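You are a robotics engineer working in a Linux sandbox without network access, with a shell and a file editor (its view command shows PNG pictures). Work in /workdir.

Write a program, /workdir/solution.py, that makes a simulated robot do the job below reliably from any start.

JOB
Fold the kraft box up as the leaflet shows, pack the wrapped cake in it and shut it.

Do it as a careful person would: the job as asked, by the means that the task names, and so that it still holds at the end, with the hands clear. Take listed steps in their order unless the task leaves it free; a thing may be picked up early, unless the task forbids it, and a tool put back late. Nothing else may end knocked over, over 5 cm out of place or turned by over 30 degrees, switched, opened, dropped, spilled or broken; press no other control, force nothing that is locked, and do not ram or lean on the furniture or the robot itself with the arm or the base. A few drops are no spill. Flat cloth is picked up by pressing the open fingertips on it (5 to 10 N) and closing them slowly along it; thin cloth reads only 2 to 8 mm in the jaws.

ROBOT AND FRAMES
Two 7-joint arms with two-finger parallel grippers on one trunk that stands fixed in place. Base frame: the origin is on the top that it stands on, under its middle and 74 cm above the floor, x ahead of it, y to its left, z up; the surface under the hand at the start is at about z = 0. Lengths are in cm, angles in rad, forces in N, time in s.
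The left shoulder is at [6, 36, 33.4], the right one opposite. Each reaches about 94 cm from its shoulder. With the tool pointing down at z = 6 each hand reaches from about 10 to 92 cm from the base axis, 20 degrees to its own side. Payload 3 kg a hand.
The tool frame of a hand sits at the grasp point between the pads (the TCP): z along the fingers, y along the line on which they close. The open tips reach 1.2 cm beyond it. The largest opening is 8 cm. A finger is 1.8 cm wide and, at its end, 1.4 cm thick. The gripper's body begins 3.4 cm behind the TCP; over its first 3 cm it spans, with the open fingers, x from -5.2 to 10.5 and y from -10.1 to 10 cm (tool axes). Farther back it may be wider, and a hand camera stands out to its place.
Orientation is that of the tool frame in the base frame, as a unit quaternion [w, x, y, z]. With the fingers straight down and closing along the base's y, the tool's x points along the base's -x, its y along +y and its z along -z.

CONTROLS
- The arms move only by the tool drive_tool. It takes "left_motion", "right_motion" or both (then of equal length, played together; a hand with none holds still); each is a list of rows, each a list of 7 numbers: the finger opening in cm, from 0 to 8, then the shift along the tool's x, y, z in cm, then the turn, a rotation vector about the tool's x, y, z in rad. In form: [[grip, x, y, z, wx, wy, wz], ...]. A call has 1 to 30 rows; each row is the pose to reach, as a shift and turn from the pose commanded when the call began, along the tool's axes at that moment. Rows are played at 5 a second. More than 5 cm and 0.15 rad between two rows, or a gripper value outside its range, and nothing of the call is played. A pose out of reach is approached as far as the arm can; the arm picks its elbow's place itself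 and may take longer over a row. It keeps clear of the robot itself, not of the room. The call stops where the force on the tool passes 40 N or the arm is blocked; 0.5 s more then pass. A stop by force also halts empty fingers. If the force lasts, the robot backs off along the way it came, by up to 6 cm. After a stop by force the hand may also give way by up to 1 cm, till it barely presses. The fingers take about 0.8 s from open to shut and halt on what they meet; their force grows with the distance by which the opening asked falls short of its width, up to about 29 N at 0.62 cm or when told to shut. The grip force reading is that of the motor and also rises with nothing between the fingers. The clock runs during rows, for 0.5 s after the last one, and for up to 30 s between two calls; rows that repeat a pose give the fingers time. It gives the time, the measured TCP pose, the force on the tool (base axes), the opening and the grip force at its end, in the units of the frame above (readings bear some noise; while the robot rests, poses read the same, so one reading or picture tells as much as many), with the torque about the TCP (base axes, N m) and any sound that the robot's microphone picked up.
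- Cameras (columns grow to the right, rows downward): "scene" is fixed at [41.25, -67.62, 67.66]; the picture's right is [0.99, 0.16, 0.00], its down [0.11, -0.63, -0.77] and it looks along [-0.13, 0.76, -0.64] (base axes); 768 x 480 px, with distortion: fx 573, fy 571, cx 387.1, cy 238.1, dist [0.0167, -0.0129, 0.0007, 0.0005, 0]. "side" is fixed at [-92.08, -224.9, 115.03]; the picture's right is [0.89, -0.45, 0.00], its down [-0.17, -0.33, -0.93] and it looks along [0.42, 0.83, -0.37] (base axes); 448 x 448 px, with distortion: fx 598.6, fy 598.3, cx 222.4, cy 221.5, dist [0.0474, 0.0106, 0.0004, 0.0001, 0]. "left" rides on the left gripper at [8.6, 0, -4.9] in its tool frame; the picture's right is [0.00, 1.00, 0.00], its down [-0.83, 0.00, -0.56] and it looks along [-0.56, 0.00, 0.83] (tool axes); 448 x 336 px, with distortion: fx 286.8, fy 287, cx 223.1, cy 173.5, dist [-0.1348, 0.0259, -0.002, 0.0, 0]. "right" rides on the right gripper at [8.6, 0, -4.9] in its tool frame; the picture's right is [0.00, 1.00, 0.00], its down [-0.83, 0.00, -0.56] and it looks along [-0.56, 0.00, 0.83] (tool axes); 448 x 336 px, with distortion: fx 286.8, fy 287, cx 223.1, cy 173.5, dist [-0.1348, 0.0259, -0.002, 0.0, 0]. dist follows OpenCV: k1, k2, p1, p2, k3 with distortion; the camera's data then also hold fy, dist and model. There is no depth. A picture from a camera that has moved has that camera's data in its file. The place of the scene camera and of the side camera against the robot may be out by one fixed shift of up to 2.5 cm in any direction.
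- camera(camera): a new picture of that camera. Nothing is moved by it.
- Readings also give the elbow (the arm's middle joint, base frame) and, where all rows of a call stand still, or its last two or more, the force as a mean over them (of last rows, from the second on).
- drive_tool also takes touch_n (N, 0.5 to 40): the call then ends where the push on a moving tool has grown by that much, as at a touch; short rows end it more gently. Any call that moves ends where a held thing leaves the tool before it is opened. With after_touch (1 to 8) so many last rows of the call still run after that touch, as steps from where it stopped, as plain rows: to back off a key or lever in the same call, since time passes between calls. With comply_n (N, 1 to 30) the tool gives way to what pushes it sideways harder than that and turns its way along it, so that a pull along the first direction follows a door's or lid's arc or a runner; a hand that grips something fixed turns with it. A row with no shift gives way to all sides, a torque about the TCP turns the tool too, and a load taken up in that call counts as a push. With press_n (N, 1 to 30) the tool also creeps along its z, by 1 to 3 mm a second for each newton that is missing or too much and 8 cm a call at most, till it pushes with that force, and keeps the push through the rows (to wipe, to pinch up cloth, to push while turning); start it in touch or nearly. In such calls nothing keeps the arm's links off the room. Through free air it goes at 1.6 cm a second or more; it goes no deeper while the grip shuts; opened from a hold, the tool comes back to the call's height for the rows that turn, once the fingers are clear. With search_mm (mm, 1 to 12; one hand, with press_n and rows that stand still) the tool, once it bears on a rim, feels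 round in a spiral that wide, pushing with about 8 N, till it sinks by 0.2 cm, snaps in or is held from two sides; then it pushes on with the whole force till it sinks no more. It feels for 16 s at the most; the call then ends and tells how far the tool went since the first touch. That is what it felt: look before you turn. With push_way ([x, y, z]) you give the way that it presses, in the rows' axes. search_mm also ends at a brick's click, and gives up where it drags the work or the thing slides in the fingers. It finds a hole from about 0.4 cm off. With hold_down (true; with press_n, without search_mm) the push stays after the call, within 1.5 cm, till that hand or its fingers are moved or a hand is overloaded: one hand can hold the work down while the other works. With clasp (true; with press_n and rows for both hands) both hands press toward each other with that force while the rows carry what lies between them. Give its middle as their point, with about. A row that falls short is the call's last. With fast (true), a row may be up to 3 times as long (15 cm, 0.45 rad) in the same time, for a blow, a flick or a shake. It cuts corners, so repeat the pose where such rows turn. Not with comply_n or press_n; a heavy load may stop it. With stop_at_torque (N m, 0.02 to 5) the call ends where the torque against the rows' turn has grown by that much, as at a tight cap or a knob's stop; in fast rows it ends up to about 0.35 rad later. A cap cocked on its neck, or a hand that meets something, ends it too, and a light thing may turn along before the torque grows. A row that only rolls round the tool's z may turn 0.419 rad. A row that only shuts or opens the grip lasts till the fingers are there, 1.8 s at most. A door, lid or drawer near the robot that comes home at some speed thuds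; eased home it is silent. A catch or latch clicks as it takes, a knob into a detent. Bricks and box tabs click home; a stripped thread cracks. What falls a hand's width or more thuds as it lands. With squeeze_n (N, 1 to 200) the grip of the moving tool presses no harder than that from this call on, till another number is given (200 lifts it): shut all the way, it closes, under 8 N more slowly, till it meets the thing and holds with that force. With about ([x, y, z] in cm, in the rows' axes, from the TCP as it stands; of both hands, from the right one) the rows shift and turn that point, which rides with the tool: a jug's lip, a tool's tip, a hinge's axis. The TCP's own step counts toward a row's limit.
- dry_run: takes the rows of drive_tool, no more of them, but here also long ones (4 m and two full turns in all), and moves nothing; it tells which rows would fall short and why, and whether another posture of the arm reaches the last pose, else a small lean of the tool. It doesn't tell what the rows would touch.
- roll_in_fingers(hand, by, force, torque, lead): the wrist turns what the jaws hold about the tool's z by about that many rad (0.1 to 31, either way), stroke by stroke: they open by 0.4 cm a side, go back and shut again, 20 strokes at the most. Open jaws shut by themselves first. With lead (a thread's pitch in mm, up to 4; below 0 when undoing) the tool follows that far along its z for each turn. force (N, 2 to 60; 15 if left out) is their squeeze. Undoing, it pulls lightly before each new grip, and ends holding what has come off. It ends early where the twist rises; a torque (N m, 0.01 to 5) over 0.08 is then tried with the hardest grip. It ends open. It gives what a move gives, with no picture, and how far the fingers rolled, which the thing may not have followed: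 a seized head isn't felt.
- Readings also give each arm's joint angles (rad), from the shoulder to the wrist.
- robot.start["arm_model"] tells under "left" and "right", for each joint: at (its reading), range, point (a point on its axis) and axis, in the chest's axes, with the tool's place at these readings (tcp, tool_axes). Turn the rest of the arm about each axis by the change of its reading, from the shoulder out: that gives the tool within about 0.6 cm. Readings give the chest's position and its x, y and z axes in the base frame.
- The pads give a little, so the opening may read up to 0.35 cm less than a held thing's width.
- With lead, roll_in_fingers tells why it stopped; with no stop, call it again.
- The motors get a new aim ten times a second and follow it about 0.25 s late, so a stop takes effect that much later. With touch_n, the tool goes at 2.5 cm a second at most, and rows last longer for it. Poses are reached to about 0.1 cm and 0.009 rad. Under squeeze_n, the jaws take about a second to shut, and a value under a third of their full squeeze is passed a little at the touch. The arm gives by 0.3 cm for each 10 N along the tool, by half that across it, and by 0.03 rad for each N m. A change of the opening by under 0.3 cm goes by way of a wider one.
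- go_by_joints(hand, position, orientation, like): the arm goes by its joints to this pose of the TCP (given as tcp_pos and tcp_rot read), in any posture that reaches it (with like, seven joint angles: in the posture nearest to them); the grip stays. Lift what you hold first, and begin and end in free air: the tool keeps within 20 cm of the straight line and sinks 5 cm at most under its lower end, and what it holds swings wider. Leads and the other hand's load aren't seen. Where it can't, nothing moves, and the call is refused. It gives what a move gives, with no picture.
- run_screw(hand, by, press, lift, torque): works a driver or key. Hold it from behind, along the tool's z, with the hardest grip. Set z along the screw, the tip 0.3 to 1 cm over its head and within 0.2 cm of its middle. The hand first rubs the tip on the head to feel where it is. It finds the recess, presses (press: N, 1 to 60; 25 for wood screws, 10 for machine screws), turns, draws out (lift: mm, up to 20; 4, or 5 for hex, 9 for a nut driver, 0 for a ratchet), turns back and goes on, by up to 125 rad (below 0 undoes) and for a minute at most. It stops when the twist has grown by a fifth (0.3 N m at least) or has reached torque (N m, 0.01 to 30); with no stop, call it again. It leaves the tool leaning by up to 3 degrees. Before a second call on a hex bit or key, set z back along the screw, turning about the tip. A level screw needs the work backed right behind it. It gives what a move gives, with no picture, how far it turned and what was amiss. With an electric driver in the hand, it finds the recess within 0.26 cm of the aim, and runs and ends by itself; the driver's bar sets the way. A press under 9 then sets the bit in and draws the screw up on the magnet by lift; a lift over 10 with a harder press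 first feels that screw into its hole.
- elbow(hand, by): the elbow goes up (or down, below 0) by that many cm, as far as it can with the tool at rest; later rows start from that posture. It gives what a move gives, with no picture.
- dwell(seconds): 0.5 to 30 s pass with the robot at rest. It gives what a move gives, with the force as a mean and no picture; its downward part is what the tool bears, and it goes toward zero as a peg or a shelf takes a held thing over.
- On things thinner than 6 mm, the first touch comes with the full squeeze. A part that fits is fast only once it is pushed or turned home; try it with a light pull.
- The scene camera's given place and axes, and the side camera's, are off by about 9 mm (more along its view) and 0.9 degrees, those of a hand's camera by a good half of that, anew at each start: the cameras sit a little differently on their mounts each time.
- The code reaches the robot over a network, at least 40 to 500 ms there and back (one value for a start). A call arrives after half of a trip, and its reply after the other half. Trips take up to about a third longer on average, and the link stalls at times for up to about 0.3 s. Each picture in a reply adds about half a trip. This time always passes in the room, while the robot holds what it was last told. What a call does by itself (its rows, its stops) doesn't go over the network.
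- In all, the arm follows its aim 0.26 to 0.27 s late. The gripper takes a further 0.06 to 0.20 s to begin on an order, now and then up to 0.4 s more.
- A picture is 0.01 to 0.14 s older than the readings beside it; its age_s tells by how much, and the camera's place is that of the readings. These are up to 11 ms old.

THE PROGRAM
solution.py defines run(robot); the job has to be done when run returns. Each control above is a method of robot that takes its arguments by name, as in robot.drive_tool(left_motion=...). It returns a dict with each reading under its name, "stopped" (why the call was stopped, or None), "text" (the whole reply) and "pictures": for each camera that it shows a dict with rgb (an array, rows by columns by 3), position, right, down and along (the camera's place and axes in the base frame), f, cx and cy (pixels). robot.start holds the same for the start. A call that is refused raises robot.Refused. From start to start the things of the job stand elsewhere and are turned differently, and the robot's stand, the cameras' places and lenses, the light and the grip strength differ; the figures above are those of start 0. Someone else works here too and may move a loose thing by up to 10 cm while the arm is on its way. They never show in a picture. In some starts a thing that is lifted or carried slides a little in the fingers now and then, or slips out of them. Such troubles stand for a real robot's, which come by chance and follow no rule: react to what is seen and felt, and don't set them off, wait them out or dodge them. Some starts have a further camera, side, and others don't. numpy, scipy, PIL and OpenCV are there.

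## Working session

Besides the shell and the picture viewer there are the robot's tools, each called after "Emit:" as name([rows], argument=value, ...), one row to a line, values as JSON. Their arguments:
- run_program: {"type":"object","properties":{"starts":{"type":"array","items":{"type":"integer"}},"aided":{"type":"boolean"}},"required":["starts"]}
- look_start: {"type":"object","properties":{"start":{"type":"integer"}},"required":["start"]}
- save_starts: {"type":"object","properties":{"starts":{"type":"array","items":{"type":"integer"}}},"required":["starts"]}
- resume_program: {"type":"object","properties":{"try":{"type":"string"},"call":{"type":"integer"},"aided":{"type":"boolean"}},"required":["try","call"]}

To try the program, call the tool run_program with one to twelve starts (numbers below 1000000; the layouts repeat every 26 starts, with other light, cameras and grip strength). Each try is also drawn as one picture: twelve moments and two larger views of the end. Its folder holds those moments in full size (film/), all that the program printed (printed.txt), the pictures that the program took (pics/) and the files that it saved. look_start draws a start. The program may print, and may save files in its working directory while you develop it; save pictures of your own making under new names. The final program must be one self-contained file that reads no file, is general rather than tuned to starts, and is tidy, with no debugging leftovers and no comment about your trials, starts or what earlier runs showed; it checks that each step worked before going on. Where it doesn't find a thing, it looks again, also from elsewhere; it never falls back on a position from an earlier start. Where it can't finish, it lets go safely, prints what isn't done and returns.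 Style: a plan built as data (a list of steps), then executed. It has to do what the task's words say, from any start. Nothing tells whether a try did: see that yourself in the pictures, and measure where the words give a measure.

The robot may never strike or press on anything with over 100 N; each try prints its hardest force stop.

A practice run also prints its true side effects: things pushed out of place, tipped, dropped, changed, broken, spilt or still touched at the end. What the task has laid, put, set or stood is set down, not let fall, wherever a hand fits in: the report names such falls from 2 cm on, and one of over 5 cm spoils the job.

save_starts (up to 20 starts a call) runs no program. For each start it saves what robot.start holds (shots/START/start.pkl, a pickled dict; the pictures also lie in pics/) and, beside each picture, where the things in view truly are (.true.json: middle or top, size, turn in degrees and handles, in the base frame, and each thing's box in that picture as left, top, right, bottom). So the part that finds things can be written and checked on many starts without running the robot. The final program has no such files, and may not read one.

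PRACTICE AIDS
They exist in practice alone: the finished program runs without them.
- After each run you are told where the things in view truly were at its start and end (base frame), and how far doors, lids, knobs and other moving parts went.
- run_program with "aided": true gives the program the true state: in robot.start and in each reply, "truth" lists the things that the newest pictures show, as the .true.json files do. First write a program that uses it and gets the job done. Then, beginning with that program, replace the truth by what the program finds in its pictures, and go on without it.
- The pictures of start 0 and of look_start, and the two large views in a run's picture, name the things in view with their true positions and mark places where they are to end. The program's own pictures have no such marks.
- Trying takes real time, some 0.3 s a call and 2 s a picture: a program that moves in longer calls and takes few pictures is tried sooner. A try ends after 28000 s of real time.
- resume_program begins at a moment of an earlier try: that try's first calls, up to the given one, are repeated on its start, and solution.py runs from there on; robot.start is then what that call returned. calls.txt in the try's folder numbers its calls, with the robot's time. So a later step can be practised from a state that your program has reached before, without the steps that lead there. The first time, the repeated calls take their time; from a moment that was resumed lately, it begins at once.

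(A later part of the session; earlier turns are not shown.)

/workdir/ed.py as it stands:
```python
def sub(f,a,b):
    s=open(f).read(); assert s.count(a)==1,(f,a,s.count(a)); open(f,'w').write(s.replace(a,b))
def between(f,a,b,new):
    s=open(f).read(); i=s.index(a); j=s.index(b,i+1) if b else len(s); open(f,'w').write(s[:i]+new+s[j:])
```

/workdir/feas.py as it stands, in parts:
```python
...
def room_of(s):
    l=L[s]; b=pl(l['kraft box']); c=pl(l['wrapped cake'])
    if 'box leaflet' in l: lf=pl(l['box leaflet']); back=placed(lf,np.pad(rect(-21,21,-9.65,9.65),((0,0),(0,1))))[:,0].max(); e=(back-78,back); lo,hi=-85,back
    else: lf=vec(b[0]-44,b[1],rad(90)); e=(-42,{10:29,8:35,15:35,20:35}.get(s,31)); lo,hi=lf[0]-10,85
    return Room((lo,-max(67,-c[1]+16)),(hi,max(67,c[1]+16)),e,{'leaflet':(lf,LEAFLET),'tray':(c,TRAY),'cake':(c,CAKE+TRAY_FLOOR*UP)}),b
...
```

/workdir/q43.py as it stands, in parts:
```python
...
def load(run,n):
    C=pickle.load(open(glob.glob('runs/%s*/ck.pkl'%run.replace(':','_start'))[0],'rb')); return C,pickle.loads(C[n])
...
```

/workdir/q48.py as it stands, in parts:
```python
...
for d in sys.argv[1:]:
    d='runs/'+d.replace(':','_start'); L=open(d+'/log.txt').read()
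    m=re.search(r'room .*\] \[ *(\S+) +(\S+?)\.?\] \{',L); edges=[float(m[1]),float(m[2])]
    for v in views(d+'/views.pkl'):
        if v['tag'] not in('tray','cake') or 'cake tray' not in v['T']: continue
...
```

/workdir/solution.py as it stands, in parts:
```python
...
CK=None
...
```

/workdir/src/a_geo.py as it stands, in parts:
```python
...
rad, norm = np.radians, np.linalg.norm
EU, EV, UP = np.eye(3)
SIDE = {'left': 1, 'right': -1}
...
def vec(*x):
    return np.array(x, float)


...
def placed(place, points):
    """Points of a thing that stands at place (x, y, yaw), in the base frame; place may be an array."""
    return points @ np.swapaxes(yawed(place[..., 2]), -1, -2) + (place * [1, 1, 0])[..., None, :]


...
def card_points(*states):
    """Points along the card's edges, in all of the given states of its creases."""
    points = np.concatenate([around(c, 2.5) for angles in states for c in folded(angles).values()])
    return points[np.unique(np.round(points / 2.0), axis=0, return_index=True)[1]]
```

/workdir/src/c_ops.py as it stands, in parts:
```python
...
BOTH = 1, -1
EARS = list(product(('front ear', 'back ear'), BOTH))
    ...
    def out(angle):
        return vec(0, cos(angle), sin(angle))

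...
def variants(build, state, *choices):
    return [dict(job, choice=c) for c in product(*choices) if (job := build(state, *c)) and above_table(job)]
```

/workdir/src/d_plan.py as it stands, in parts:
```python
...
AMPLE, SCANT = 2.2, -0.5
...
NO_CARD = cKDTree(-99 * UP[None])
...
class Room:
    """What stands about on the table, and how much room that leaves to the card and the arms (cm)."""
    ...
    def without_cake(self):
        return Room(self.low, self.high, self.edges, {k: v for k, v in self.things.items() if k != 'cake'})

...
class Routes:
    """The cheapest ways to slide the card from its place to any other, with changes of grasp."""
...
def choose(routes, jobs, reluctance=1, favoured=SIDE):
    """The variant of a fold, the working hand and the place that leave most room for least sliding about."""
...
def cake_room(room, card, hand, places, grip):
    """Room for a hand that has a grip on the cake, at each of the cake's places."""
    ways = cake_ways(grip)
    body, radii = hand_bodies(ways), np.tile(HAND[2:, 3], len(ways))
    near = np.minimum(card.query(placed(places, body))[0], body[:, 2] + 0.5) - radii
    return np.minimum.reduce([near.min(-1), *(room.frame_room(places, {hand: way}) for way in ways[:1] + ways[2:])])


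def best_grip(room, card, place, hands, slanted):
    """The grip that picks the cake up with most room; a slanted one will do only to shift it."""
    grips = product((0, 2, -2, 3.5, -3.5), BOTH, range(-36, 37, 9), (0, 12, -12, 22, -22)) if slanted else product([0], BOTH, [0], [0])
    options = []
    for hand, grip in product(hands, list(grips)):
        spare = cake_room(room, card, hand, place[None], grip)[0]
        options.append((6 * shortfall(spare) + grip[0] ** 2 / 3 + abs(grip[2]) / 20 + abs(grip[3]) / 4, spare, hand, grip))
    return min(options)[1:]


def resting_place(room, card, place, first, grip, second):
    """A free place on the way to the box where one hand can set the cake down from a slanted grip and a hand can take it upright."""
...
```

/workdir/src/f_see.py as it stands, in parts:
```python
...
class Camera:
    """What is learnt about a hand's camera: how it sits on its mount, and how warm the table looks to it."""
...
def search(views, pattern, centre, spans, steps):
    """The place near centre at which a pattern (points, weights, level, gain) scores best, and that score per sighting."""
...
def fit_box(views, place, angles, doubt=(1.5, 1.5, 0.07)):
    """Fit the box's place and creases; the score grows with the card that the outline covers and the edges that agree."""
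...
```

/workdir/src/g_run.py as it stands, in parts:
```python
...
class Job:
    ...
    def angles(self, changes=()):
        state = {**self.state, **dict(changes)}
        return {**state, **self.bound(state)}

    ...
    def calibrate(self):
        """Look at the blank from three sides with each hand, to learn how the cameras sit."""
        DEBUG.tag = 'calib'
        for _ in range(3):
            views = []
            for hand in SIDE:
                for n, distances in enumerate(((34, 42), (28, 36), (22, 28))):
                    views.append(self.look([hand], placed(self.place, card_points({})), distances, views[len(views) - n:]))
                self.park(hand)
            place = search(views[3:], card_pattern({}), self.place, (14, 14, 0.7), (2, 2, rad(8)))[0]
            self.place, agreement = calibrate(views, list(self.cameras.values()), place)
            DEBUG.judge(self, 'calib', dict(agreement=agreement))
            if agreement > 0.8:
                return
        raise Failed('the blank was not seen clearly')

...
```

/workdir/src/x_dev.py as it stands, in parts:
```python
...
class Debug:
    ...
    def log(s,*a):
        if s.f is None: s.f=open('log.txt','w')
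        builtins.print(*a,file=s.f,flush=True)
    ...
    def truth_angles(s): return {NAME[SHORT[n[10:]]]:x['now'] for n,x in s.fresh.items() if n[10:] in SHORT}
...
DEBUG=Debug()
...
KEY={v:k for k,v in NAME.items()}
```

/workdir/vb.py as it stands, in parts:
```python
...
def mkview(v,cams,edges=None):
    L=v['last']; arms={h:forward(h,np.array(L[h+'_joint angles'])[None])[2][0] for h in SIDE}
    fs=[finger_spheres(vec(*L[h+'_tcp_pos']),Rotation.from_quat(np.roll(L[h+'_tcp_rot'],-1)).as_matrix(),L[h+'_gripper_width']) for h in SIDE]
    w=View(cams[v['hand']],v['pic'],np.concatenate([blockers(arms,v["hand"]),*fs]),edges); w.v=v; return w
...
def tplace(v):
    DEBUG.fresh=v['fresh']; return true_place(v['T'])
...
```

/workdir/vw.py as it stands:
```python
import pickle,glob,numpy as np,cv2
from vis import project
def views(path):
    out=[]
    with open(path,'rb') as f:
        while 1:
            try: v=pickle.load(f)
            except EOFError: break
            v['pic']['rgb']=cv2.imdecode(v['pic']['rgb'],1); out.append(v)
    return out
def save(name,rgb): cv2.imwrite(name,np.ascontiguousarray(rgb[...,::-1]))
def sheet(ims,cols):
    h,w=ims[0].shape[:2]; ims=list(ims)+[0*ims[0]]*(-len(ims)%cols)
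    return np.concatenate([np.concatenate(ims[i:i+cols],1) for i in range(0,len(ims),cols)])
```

```bash
cd /workdir && cat > /tmp/e3.py <<'E'
from ed import *
G='src/g_run.py'
between(G,"            found, *bent = [fit_box","                found = other\n","""            same, *bent = [fit_box(views, found['place'], self.angles(bend)) for bend in [{}, *bends]]
            other, bend = max(zip(bent, bends), key=lambda pair: pair[0]['agreement'])
            if min(other[key] - same[key] for key in ('agreement', 'score')) > 0.04:
                DEBUG.log('    BENT', bend, '%.2f %.2f' % (other['agreement'] - same['agreement'], other['score'] - same['score']))
""")
E
PYTHONPATH=. python3 /tmp/e3.py; cat > q45.py <<'E'
from vb import *
DEBUG.log=lambda *a:None
for d in sys.argv[1:]:
    d='runs/'+d.replace(':','_start'); L=open(d+'/log.txt').read()
    m=re.search(r'room .*\] \[ *(\S+) +(\S+?)\.?\] \{',L); edges=[float(m[1]),float(m[2])]
    known={}; out=[]; n=0
    for v in views(d+'/views.pkl'):
        if v['tag'] not in('find','glance') or 'kraft box' not in v['fresh'] or v['state'].get('back',0)<30: continue
        t=tplace(v); known.update(DEBUG.truth_angles())
        loose=[e for e in EARS if v['state'].get(e,0)<65]
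        if not loose: continue
        cams={h:Camera() for h in SIDE}
        for h in SIDE: cams[h].__dict__.update(v['cams'][h])
        w=mkview(v,cams,edges); ang={**v['angles'],**{e:81 if known.get(e,0)>60 else -12 for e in loose if known.get(e,0)>60 or e[0][0]=='f'}}
        f=fit_box([w],t+vec(.2,-.2,.005),ang); f=fit_box([w],f['place'],ang)
        for e in loose:
            if known.get(e,0)>60: continue
            o=fit_box([w],f['place'],{**ang,e:-45}); n+=1
            g=min(o[k]-f[k] for k in('score','agreement'))
            if g>0.015 or known.get(e,0)<-30: out.append('%d%s %s %d: %+.3f'%(v['n'],v['tag'][0],KEY[e],known.get(e,0),g))
    print(d[5:],n,*out,sep=' | ',flush=True)
E
cat > q47.py <<'E'
from feas import *
for s in range(26):
    room,b=room_of(s); c=room.things['cake'][0]; r=room.without_cake(); t=time.time()
    print(s,(c*[1,1,57.3]).round(),*['%.1f %s %s'%best_grip(r,NO_CARD,c,[h],True) for h in SIDE],'%.1fs'%(time.time()-t),sep=' | ',flush=True)
E
(python3 q45.py 072:111 072:78 072:80 072:94 072:104 072:108 072:115 072:85 072:120 072:126 072:106 > /tmp/o1.txt & python3 q47.py > /tmp/o2.txt; wait; cat /tmp/o1.txt /tmp/o2.txt)
```

```text
072_start111 | 46 | 274f rfe -47: +0.056 | 280g rfe -47: +0.090 | 288f rfe -47: +0.030 | 292g rfe -47: +0.083 | 295f rfe -47: +0.051 | 306f rfe -47: +0.109 | 308f rfe -47: -0.019 | 324f rfe -47: +0.103 | 327g rfe -47: +0.052 | 335f rfe -47: +0.083 | 339f rfe -46: +0.040 | 343g rfe -46: +0.310 | 346f rfe -46: +0.053 | 361f rfe -47: +0.075 | 363f rfe -47: +0.077 | 365f rfe -47: +0.083
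072_start78 | 37
072_start80 | 33
072_start94 | 38 | 292g rbe 0: +0.020
072_start104 | 32
072_start108 | 31
072_start115 | 40 | 274g lbe -1: +0.020 | 308f rfe -11: +0.077 | 312f rfe -11: +0.084 | 316f rfe -11: +0.075 | 320f rfe -11: +0.088 | 324f rfe -11: +0.080 | 332f rfe -47: +0.073 | 334f rfe -47: +0.084 | 336f rfe -47: +0.087
072_start85 | 42
072_start120 | 37
072_start126 | 30
072_start106 | 33
0 | [ 21. -25.  12.] | 1.4 left (2, -1, 27, 0) | 1.3 right (2, -1, 36, 0) | 2.6s
1 | [ 15. -58.  89.] | -3.9 left (-3.5, -1, -36, 0) | 1.4 right (0, 1, 27, 0) | 2.6s
2 | [12. 18. 95.] | 1.4 left (-2, -1, -36, -22) | 1.4 right (-2, -1, -18, -22) | 2.5s
3 | [ 24. -24. -86.] | 1.4 left (0, -1, 27, 0) | 1.4 right (0, -1, 27, 0) | 2.6s
4 | [ 6. 18. 79.] | 1.4 left (-3.5, -1, -36, -22) | 1.4 right (-3.5, -1, -18, -22) | 2.6s
5 | [  16.   59. -117.] | 1.4 left (0, -1, 36, 0) | -4.7 right (3.5, -1, 36, 22) | 2.5s
6 | [  12.   62. -174.] | 1.4 left (-2, 1, 9, 0) | -10.6 right (-2, -1, 36, -12) | 2.6s
7 | [  19.   18. -173.] | 1.4 left (0, -1, 27, 0) | 1.4 right (0, 1, 0, 0) | 2.5s
8 | [   9.   69. -117.] | 1.4 left (0, -1, 0, 0) | -8.1 right (3.5, -1, 36, 22) | 2.6s
9 | [ 22. -27. -89.] | 1.4 left (2, -1, 36, 0) | 1.4 right (0, -1, 36, 0) | 2.4s
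10 | [   0.   20. -116.] | 0.4 left (3.5, -1, 36, -22) | -0.9 right (3.5, -1, 18, -12) | 2.5s
11 | [  14.   19. -124.] | 1.4 left (0, -1, 36, 0) | 1.4 right (0, 1, -9, 0) | 2.5s
12 | [  18.   59. -164.] | 1.4 left (0, -1, -18, 12) | -9.1 right (3.5, -1, 36, 22) | 2.6s
13 | [  20.  -59. -130.] | -1.9 left (2, -1, 36, 12) | 1.4 right (0, -1, 18, 0) | 2.4s
14 | [ 16. -18. 125.] | 1.4 left (0, -1, -9, 0) | 1.4 right (0, 1, 36, 0) | 2.5s
15 | [  19.   66. -131.] | 1.4 left (0, -1, 0, 0) | -1.9 right (3.5, -1, 36, 22) | 2.8s
16 | [ 21. -29.  15.] | 0.2 left (3.5, 1, -36, -12) | -0.0 right (3.5, -1, 36, -22) | 2.6s
17 | [ 20.  21. 172.] | 1.4 left (0, -1, 36, 0) | 1.4 right (0, -1, 9, 0) | 2.5s
18 | [  26.  -29. -156.] | 1.4 left (-2, -1, -27, -12) | 1.2 right (2, -1, 36, 0) | 2.5s
19 | [20. 23.  5.] | 1.4 left (0, 1, 36, 0) | 1.4 right (0, -1, -9, 0) | 2.4s
20 | [ 12.  62. 121.] | 1.4 left (0, 1, 18, 0) | -5.7 right (-3.5, -1, -36, -12) | 2.6s
21 | [ 16. -23.  86.] | 0.5 left (-3.5, -1, -36, 12) | 1.1 right (-3.5, -1, -36, 0) | 2.5s
22 | [  16.   58. -150.] | 0.9 left (0, -1, -18, -12) | -9.4 right (3.5, -1, 36, 22) | 2.5s
23 | [ 6. 19. 64.] | 1.2 left (-3.5, -1, -36, 0) | 1.3 right (-2, -1, -18, -12) | 2.6s
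24 | [  1. -17.  12.] | -2.7 left (-2, 1, 0, 0) | -0.1 right (2, -1, 27, -22) | 2.5s
25 | [ 13.  65. 161.] | 1.4 left (0, -1, -9, 0) | -10.0 right (0, -1, 36, 0) | 2.5s
```

```bash
cd /workdir && cat > q50.py <<'E'
from feas import *
for s,hand in ((16,'left'),(16,'right'),(10,'left'),(10,'right'),(24,'right')):
    room,b=room_of(s); c=room.things['cake'][0]; r=room.without_cake(); print(s,hand)
    for along in (3.5,4.5):
      row=[]
      for psi in range(-48,49,6):
        sp,g=max((cake_room(r,NO_CARD,hand,(c+rad(psi)*UP)[None],g)[0],g) for g in product((0,2,-2,along,-along),BOTH,range(-36,37,6),[0]))
        row.append('%d:%.1f'%(psi,sp))
      print('  ',along,*row)
E
python3 q50.py
```

```text
16 left
   3.5 -48:-0.6 -42:-0.1 -36:0.4 -30:1.1 -24:1.1 -18:1.4 -12:0.7 -6:-0.4 0:-1.4 6:-2.5 12:-3.6 18:-4.6 24:-4.6 30:-4.1 36:-2.9 42:-1.9 48:-1.9
   4.5 -48:0.2 -42:0.5 -36:1.0 -30:1.4 -24:1.4 -18:1.4 -12:1.4 -6:0.5 0:-0.7 6:-1.8 12:-3.0 18:-4.1 24:-4.5 30:-3.7 36:-2.4 42:-1.9 48:-1.9
16 right
   3.5 -48:1.4 -42:1.4 -36:1.4 -30:1.4 -24:1.0 -18:0.4 -12:-0.2 -6:-0.7 0:-1.4 6:-2.5 12:-2.6 18:-1.5 24:-0.8 30:-0.2 36:0.3 42:0.9 48:1.4
   4.5 -48:1.4 -42:1.4 -36:1.4 -30:1.4 -24:1.4 -18:1.1 -12:0.4 -6:-0.2 0:-0.8 6:-1.8 12:-1.9 18:-0.8 24:-0.2 30:0.4 36:1.0 42:1.4 48:1.4
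10 left
   3.5 -48:0.7 -42:0.7 -36:0.9 -30:0.9 -24:1.3 -18:0.8 -12:0.3 -6:-0.3 0:-1.2 6:-2.3 12:-3.3 18:-4.4 24:-4.3 30:-3.2 36:-2.1 42:-1.0 48:0.0
   4.5 -48:0.5 -42:0.5 -36:0.9 -30:0.9 -24:0.7 -18:1.0 -12:0.8 -6:0.2 0:-0.5 6:-1.6 12:-2.8 18:-3.9 24:-3.7 30:-2.5 36:-1.4 42:-0.3 48:0.9
10 right
   3.5 -48:-2.6 -42:-2.5 -36:-2.1 -30:-1.3 -24:0.2 -18:1.0 -12:0.0 -6:-1.0 0:-2.0 6:-2.4 12:-3.3 18:-4.3 24:-5.3 30:-4.6 36:-4.4 42:-3.6 48:-3.4
   4.5 -48:-2.6 -42:-2.5 -36:-2.5 -30:-1.3 -24:0.2 -18:1.0 -12:0.8 -6:-0.2 0:-1.3 6:-2.0 12:-2.8 18:-3.9 24:-5.0 30:-4.3 36:-3.8 42:-3.5 48:-2.7
24 right
   3.5 -48:0.5 -42:0.6 -36:0.6 -30:0.8 -24:0.7 -18:0.5 -12:0.0 -6:-0.9 0:-0.8 6:-0.8 12:-0.9 18:-0.7 24:-0.2 30:-0.1 36:0.4 42:0.5 48:0.5
   4.5 -48:0.5 -42:0.6 -36:0.6 -30:0.8 -24:0.8 -18:0.5 -12:-0.5 -6:-0.6 0:-0.6 6:-0.6 12:-0.6 18:-0.7 24:-0.7 30:-0.1 36:0.4 42:0.5 48:0.5
```

```bash
cd /workdir && cat > /tmp/e4.py <<'E'
from ed import *
P,G='src/d_plan.py','src/g_run.py'
sub(P,"range(-36, 37, 9), (0, 12, -12, 22, -22))","range(-36, 37, 6), (0, 12, -12, 20, -20))")
E
PYTHONPATH=. python3 /tmp/e4.py; cat > q51.py <<'E'
from q43 import *
DEBUG.log=lambda *a:None
best={}
for d in sorted(glob.glob('runs/0[67]*_start*')):
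    if int(d[5:8])<67 or d[5:8]=='071': continue
    try: L=open(d+'/log.txt').read()
    except: continue
    m=re.search(r'^CK (\d+) lower_cake',L,re.M)
    if m: best[int(d.split('start')[1])%26]=(d[5:].replace('_start',':'),int(m[1]))
for s in map(int,sys.argv[1:]):
    if s not in best: print(s,'no run'); continue
    C,(d,cams,clicks,aim,room,step,mid)=load(*best[s]); R=Room(); room.pop('parked'); R.__dict__.update(room); t=time.time()
    cake=R.things['cake'][0]; state=d['state']; free=R.without_cake()
    B=lambda hands,card,sl=False,c=cake: best_grip(free,card,c,hands,sl)
    takers=[h for h in SIDE if B([h],NO_CARD)[0]>1] or [B(SIDE,NO_CARD,True)[1]]
    r=Routes(R,d['place'],state,d['held'])
    job,w,legs,spare=choose(r,variants(lower_cake,state,BOTH),1,takers); place=legs[-1][1][-1] if legs else d['place']
    card=cKDTree(placed(place,card_points(state))); out='%d %s takers %s -> %s %s %.1f'%(s,(cake*D).round(),takers,w,(place*D).round(),spare)
    if B([w],card)[0]<1:
        for h in SIDE:
            sp,first,grip=B([h],card,True)
            if sp<SCANT: continue
            out+='\n     %s %s %.1f:'%(first,grip,sp)
            for second in SIDE:
                try: p=resting_place(free,card,cake,first,grip,second); out+=' %s %s %.1f'%(second[0],(p*D).round(),B([second],card,False,p)[0])
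                except Failed: out+=' %s NONE'%second[0]
    print(out,'%.0fs'%(time.time()-t),flush=True)
E
(python3 q51.py 0 1 2 3 4 5 6 7 8 9 10 11 12 > /tmp/o1.txt 2>&1 & python3 q51.py 13 14 15 16 17 18 19 20 21 22 23 25 > /tmp/o2.txt 2>&1; wait; cat /tmp/o1.txt /tmp/o2.txt | sed 's/  */ /g; s/\.\([] ]\)/\1/g')
```

```text
0 [ 21 -25 13] takers ['left'] -> left [ 24 8 237] 2.5
 left (2, -1, 30, 0) 1.3: l [ 38 -25 -27] 4.4 r [ 40 -25 -7] 5.1
 right (3.5, -1, 36, 0) 1.4: l [ 38 -28 13] 2.4 r [ 40 -28 -7] 4.4 21s
1 [ 15 -58 89] takers ['right'] -> right [41 26 41] 2.8
 right (0, 1, 30, 0) 1.4: l [ 30 -20 89] 3.8 r [ 35 -55 89] 4.1 22s
2 [11 18 95] takers ['right'] -> right [ 22 -6 564] 2.1
 left (-2, -1, -36, -20) 1.4: l [-25 58 195] 2.6 r NONE
 right (-2, -1, -18, -20) 1.4: l NONE r [-20 -58 -25] 3.2 15s
3 [ 25 -24 -86] takers ['left'] -> left [ 25 7 253] 2.5
 left (0, -1, 30, 0) 1.4: l [ 42 -22 -86] 4.2 r [ 42 -22 -86] 4.2
 right (0, -1, 30, 0) 1.4: l [ 42 -22 -86] 4.2 r [ 42 -22 -86] 4.2 20s
4 [ 6 18 80] takers ['right'] -> right [ 22 -8 664] 1.7
 left (-3.5, 1, 36, -20) 1.1: l [-22 12 160] 2.5 r NONE
 right (-3.5, -1, -18, -20) 1.2: l [-22 10 20] 4.0 r [-20 -58 -40] 3.2 16s
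5 [16 59 64] takers ['left'] -> left [ 21 3 688] 3.1
 left (0, -1, 36, 0) 1.4: l [ 20 -18 -56] 3.1 r [-28 -20 -16] 1.0 16s
6 [12 62 6] takers ['left'] -> left [ 19 3 325] 3.8
 left (0, -1, 12, 0) 1.4: l [ 20 -18 6] 3.1 r [-25 -2 -34] 4.7 16s
7 [17 25 25] takers ['right'] -> right [ 18 -4 931] 3.1
 left (-3.5, 1, 36, 0) 1.4: l [-22 10 165] 3.0 r NONE
 right (-2, -1, -12, 0) 1.4: l [-25 10 5] 2.4 r [-20 -58 -35] 3.2 15s
8 [ 8 69 63] takers ['left'] -> left [ 26 9 233] 3.0 9s
9 [ 21 -27 -89] takers ['right'] -> right [ 18 4 -43] 3.1
 left (2, -1, 36, 0) 1.4: l [ 32 -15 -109] 4.8 r [ 32 -15 -109] 3.3
 right (0, -1, 36, 0) 1.4: l [ 32 -15 -109] 4.8 r [ 32 -15 -109] 3.3 21s
10 no run
11 [14 19 55] takers ['right'] -> right [ 21 -6 567] 2.7
 left (0, -1, -36, 0) 1.4: l [-25 58 -25] 2.6 r NONE
 right (0, -1, -12, 0) 1.4: l NONE r [-20 -58 -65] 3.2 15s
12 [18 59 15] takers ['left'] -> left [ 26 8 216] 2.6
 left (0, -1, 18, 0) 1.4: l [-18 60 -5] 3.1 r NONE 18s
13 [ 20 -59 50] takers ['right'] -> right [ 39 29 229] 3.3
 right (0, -1, -12, 0) 1.4: l [ 35 -22 50] 4.2 r [ 38 -50 50] 3.9 23s
14 [ 13 -19 -47] takers ['left'] -> left [ 26 3 602] 2.4
 left (0, 1, -12, 0) 1.4: l [ 38 -28 -47] 3.2 r [ 40 -28 -47] 3.6
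 right (0, -1, 36, 0) 1.4: l [ 38 -28 -87] 3.2 r [ 40 -28 -67] 3.6 19s
15 [19 66 49] takers ['left'] -> left [ 25 9 216] 2.1 10s
16 [ 21 -29 15] takers ['left'] -> left [ 29 9 215] 2.2
 left (3.5, 1, -36, -12) 0.2: l [ 38 -28 -65] 3.2 r [ 40 -32 35] 3.6
 right (3.5, -1, 36, -20) -0.2: l [ 38 -28 -65] 3.2 r [ 40 -30 -5] 4.0 21s
17 [20 21 -8] takers ['right'] -> right [ 20 -5 568] 3.0
 left (0, -1, -36, 0) 1.4: l [-22 12 -8] 3.5 r NONE
 right (0, -1, -6, 0) 1.4: l [-25 5 -8] 2.6 r [-20 -58 -48] 3.2 15s
18 [ 26 -29 24] takers ['right'] -> right [ 18 6 687] 2.4
 left (2, 1, -30, -12) 1.4: l [ 38 -20 24] 4.1 r [ 38 -20 24] 4.1
 right (0, 1, 36, 12) 1.4: l [ 30 -10 44] 5.8 r [ 30 -10 44] 4.7 19s
19 [20 23 4] takers ['right'] -> right [ 26 -9 308] 2.4
 left (0, 1, 36, 0) 1.4: l [-20 15 164] 2.8 r NONE
 right (0, -1, -6, 0) 1.4: l [ 15 5 -56] 1.0 r [ 28 -60 4] 1.8 17s
20 [ 12 62 -59] takers ['left'] -> left [ 25 -7 330] 3.3
 left (0, -1, 18, 0) 1.4: l [-18 60 1] 3.1 r NONE 18s
21 [ 16 -23 -94] takers ['right'] -> right [ 22 2 -59] 2.3
 left (3.5, -1, 36, 20) 0.7: l [ 32 -15 -134] 3.4 r [ 32 -15 -134] 3.3
 right (3.5, -1, 36, 0) 1.1: l [ 32 -15 -134] 3.4 r [ 32 -15 -134] 3.3 21s
22 [16 58 29] takers ['left'] -> left [ 20 -4 576] 4.1
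 left (0, -1, 24, 0) 1.4: l [-18 60 9] 3.1 r [ 22 18 169] 4.3 16s
23 [ 5 19 64] takers ['right'] -> right [ 24 -9 649] 1.5
 left (-2, 1, 36, -20) 1.4: l [-25 60 184] 3.2 r [22 18 4] 4.4
 right (-3.5, -1, -18, -12) 1.4: l NONE r [ 22 18 -16] 4.4 16s
25 [ 13 65 -19] takers ['left'] -> left [ 20 -1 574] 2.5
 left (0, -1, 6, 0) 1.4: l [-18 60 61] 3.1 r NONE 15s
```

```bash
cd /workdir && cat > q52.py <<'E'
from vb import *
best={}
for d in sorted(glob.glob('runs/0[67]*_start*')):
    if int(d[5:8])<66 or d[5:8]=='071' or not glob.glob(d+'/views.pkl'): continue
    best[int(d.split('start')[1])%26]=d
for s in sorted(best):
    T={}
    for v in views(best[s]+'/views.pkl'):
        for k,x in v['T'].items(): T.setdefault(k,x)
    print(s,*['%s %s %s'%(k,np.round(x['centre'][:2]).astype(int),np.round(x.get('size',[0])).astype(int)) for k,x in T.items() if not k.startswith(('kraft','wrapped','cake tray','box leaf'))],sep=' | ')
E
python3 q52.py | sed 's/  */ /g'
```

```text
0 | yellow t-shirt [ 30 -59] [0] | red t-shirt [ 9 -59] [0]
1 | red t-shirt [ 9 -89] [0] | yellow t-shirt [ 30 -89] [0]
2 | red t-shirt [16 54] [0] | yellow t-shirt [-5 54] [0]
3 | yellow t-shirt [ 30 -59] [0] | red t-shirt [ 9 -59] [0]
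4 | red t-shirt [16 54] [0] | yellow t-shirt [-5 54] [0]
5 | red t-shirt [16 84] [0] | yellow t-shirt [-5 84] [0] | boiler [-10 41] [33 15 10]
6 | red t-shirt [16 94] [0] | yellow t-shirt [-5 94] [0]
7 | red t-shirt [16 54] [0] | yellow t-shirt [-5 54] [0]
8 | yellow t-shirt [ 0 99] [0] | red t-shirt [21 99] [0]
9 | yellow t-shirt [ 30 -59] [0] | red t-shirt [ 9 -59] [0]
10 | red t-shirt [11 54] [0] | yellow t-shirt [-10 54] [0]
11 | red t-shirt [16 54] [0] | yellow t-shirt [-5 54] [0]
12 | yellow t-shirt [ 0 89] [0] | red t-shirt [21 89] [0]
13 | red t-shirt [ 9 -89] [0] | yellow t-shirt [ 30 -89] [0]
14 | yellow t-shirt [ 25 -54] [0]
15 | red t-shirt [21 99] [0] | yellow t-shirt [ 0 99] [0]
16 | yellow t-shirt [ 30 -59] [0] | red t-shirt [ 9 -59] [0]
17 | red t-shirt [16 54] [0] | yellow t-shirt [-5 54] [0]
18 | yellow t-shirt [ 30 -59] [0] | red t-shirt [ 9 -59] [0]
19 | red t-shirt [21 59] [0]
20 | yellow t-shirt [ 0 89] [0] | red t-shirt [21 89] [0]
21 | yellow t-shirt [ 30 -59] [0] | red t-shirt [ 9 -59] [0]
22 | red t-shirt [16 94] [0] | yellow t-shirt [-5 94] [0] | boiler [-10 51] [33 15 10] | flower die [-6 73] [5 5 0] | star die [-6 80] [5 5 0] | ribbon die [-6 88] [5 5 0] | die board [-12 80] [22 20 2]
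23 | red t-shirt [16 54] [0]
25 | red t-shirt [16 94] [0] | yellow t-shirt [-5 94] [0]
```

```bash
cd /workdir && ls && wc -l src/* && cat mk2.py && cat t_a.py
```

```text
c12.txt
c9.txt
c_a.txt
c_b.txt
c_c.txt
c_d.txt
chain.py
chain_all.txt
ck_174.pkl
cs.py
cs.txt
diag.py
e1.py
e2.py
e3.py
e4.py
e5.py
e6.py
ed.py
f1.txt
f2.txt
feas.py
feas1.py
feas2.py
first.py
g1.py
g2.py
g3.py
g4.py
g5.py
g6.py
g7.py
g8.py
g9.py
geo.py
gfit.pkl
gfit6.pkl
gfit7.pkl
kin.py
last.sh
lay.pkl
lay.py
lg.sh
lib0.py
lib1.py
log.txt
mk.py
mk2.py
motions.pkl
pics
pl.py
probe_q.pkl
q1.py
q10.py
q11.py
q12.py
q2.py
q20.py
q21.py
q22.py
q3.py
q30.py
q31.py
q32.py
q33.py
q34.py
q35.py
q36.py
q37.py
q38.py
q39.py
q4.py
q40.py
q41.py
q42.py
q43.py
q44.py
q45.py
q46.py
q47.py
q48.py
q49.py
q5.py
q50.py
q51.py
q52.py
q6.py
q7.py
q8.py
q9.py
runs
shots
show.sh
sm.py
solution.py
src
src_old10
src_old11
src_old12
src_old13
src_old14
src_old15
src_old16
src_old17
src_old8
src_old9
start0
summ.py
t1.py
t2.py
t3.py
t_a.py
t_b.py
t_c.py
t_d.py
t_e.py
t_p.py
t_s.py
t_x.py
t_x0.py
t_x1.py
t_x2.py
v1.py
v2.py
v3.py
v4.py
v5.py
v6.py
v7.py
v8.py
vb.py
vis.py
vw.py
   176 src/a_geo.py
   128 src/b_arm.py
   358 src/c_ops.py
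   377 src/d_plan.py
   101 src/e_rig.py
   296 src/f_see.py
   662 src/g_run.py
    76 src/x_dev.py
  2174 total
import sys,glob,base64,pickle
# mk2.py main.py [run call [move index]]
s=''.join(open(f).read() for f in sorted(glob.glob('src/[a-x]_*.py')))+'\n'
a=sys.argv[2:]; ck=None
if a:
    C=pickle.load(open(glob.glob('runs/%s*/ck.pkl'%a[0].replace(':','_start'))[0],'rb')); n=int(a[1])
    if n not in C: print(sorted(C))
    print(pickle.loads(C[n])[5:]); ck=base64.b64encode(C[n]).decode(),n,int(a[2]) if a[2:] else None
import os
s+='UNTIL=%r\n'%os.environ.get('UNTIL')+'CHEAT=%r\n'%bool(os.environ.get('CHEAT'))+'CK=%r\n'%(ck,)+open(sys.argv[1]).read()
open('solution.py','w').write(s); compile(s,'solution.py','exec')
import base64,os,traceback,time
def run(robot):
    DEBUG.reply(robot.start,0); job=Job(robot); first=0; mid=None; DEBUG.cheat=CHEAT; DEBUG.until=UNTIL
    try:
        if CK:
            d,cams,clicks,job.rig.aim,room,first,mid=pickle.loads(base64.b64decode(CK[0])); DEBUG.n=CK[1]; job.__dict__.update(d); job.rig.clicks=clicks or 0
            for h in SIDE: job.cameras[h].__dict__.update(cams[h])
            job.room.__dict__.update(room); DEBUG.state(job,'resume')
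        else: job.survey()
        if mid:
            build=job.undone(PLAN)[0][1]; j=dict(build(job.state,*mid[0]),choice=mid[0]); job.execute(j,mid[1],mid[2] if CK[2] is None else CK[2])
            if build is not lower_cake: job.confirm(j)
        job.perform(PLAN)
        DEBUG.log('DONE'); job.let_go(); job.park(*SIDE)
    except (Failed,Stop) as e: DEBUG.log('GAVE UP',e)
    except Exception: DEBUG.log('CRASH',traceback.format_exc())
    DEBUG.log('  ALL',' '.join('%s=%.0f'%(SHORT[n[10:]],x['now']) for n,x in sorted(DEBUG.T.items()) if n[10:] in SHORT and abs(x['now'])>0.7),'cpu %.0f'%time.process_time(),'t %.0f'%job.rig.last['time_s'],'calls',DEBUG.n)
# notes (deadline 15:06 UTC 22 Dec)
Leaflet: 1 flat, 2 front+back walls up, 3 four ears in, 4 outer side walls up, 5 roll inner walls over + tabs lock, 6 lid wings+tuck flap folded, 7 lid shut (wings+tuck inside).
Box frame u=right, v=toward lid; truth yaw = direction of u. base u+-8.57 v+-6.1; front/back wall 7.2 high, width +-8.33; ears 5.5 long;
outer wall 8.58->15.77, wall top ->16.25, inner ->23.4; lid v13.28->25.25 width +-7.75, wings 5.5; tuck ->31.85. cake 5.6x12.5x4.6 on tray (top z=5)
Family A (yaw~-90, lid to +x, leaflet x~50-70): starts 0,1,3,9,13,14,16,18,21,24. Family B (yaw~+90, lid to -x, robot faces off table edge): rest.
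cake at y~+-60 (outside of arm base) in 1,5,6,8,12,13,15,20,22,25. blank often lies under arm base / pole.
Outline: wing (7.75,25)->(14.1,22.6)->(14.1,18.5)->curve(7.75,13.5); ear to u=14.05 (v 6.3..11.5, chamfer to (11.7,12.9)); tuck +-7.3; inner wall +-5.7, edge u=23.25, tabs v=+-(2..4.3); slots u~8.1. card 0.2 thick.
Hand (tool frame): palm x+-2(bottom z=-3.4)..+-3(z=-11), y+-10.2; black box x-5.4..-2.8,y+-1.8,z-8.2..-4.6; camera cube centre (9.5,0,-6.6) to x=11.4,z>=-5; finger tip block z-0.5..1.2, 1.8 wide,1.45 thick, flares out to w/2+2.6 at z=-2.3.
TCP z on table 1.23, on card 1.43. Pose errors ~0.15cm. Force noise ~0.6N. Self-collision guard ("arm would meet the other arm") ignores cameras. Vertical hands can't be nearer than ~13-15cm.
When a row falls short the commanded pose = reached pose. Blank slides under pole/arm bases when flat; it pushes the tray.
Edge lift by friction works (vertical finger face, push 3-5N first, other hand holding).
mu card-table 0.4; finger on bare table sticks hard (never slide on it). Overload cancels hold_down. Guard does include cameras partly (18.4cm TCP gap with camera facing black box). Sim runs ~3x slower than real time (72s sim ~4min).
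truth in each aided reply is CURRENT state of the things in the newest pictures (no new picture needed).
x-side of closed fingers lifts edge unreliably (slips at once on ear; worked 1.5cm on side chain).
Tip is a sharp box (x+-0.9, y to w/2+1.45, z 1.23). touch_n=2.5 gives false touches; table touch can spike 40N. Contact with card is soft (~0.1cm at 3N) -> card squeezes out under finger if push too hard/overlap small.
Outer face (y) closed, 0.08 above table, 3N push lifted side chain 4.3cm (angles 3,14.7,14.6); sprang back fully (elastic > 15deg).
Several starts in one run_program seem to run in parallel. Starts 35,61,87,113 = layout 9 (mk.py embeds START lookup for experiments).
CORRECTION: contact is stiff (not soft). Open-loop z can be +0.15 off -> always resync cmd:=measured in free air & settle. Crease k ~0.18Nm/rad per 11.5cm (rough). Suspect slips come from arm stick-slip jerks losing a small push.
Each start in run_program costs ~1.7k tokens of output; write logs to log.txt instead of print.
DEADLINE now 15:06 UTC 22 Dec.
WORKS: edge lift, closed fingers x-face vertical, TCP z 1.27-1.31 (settled on measured), over-push 0.35cm (~7N), arc about hinge -> wing carried to 68deg on its end face.
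Crease: 68.5->32.2 rest; 89.2->43.3; 29.7->10; i.e. rest ~0.536*(peak-8.4); no recovery with time. Chain (side flap) lift works w/ outer face over-push .25, lost at ~53deg total when radius too large. Wing pinch across width fails.
```

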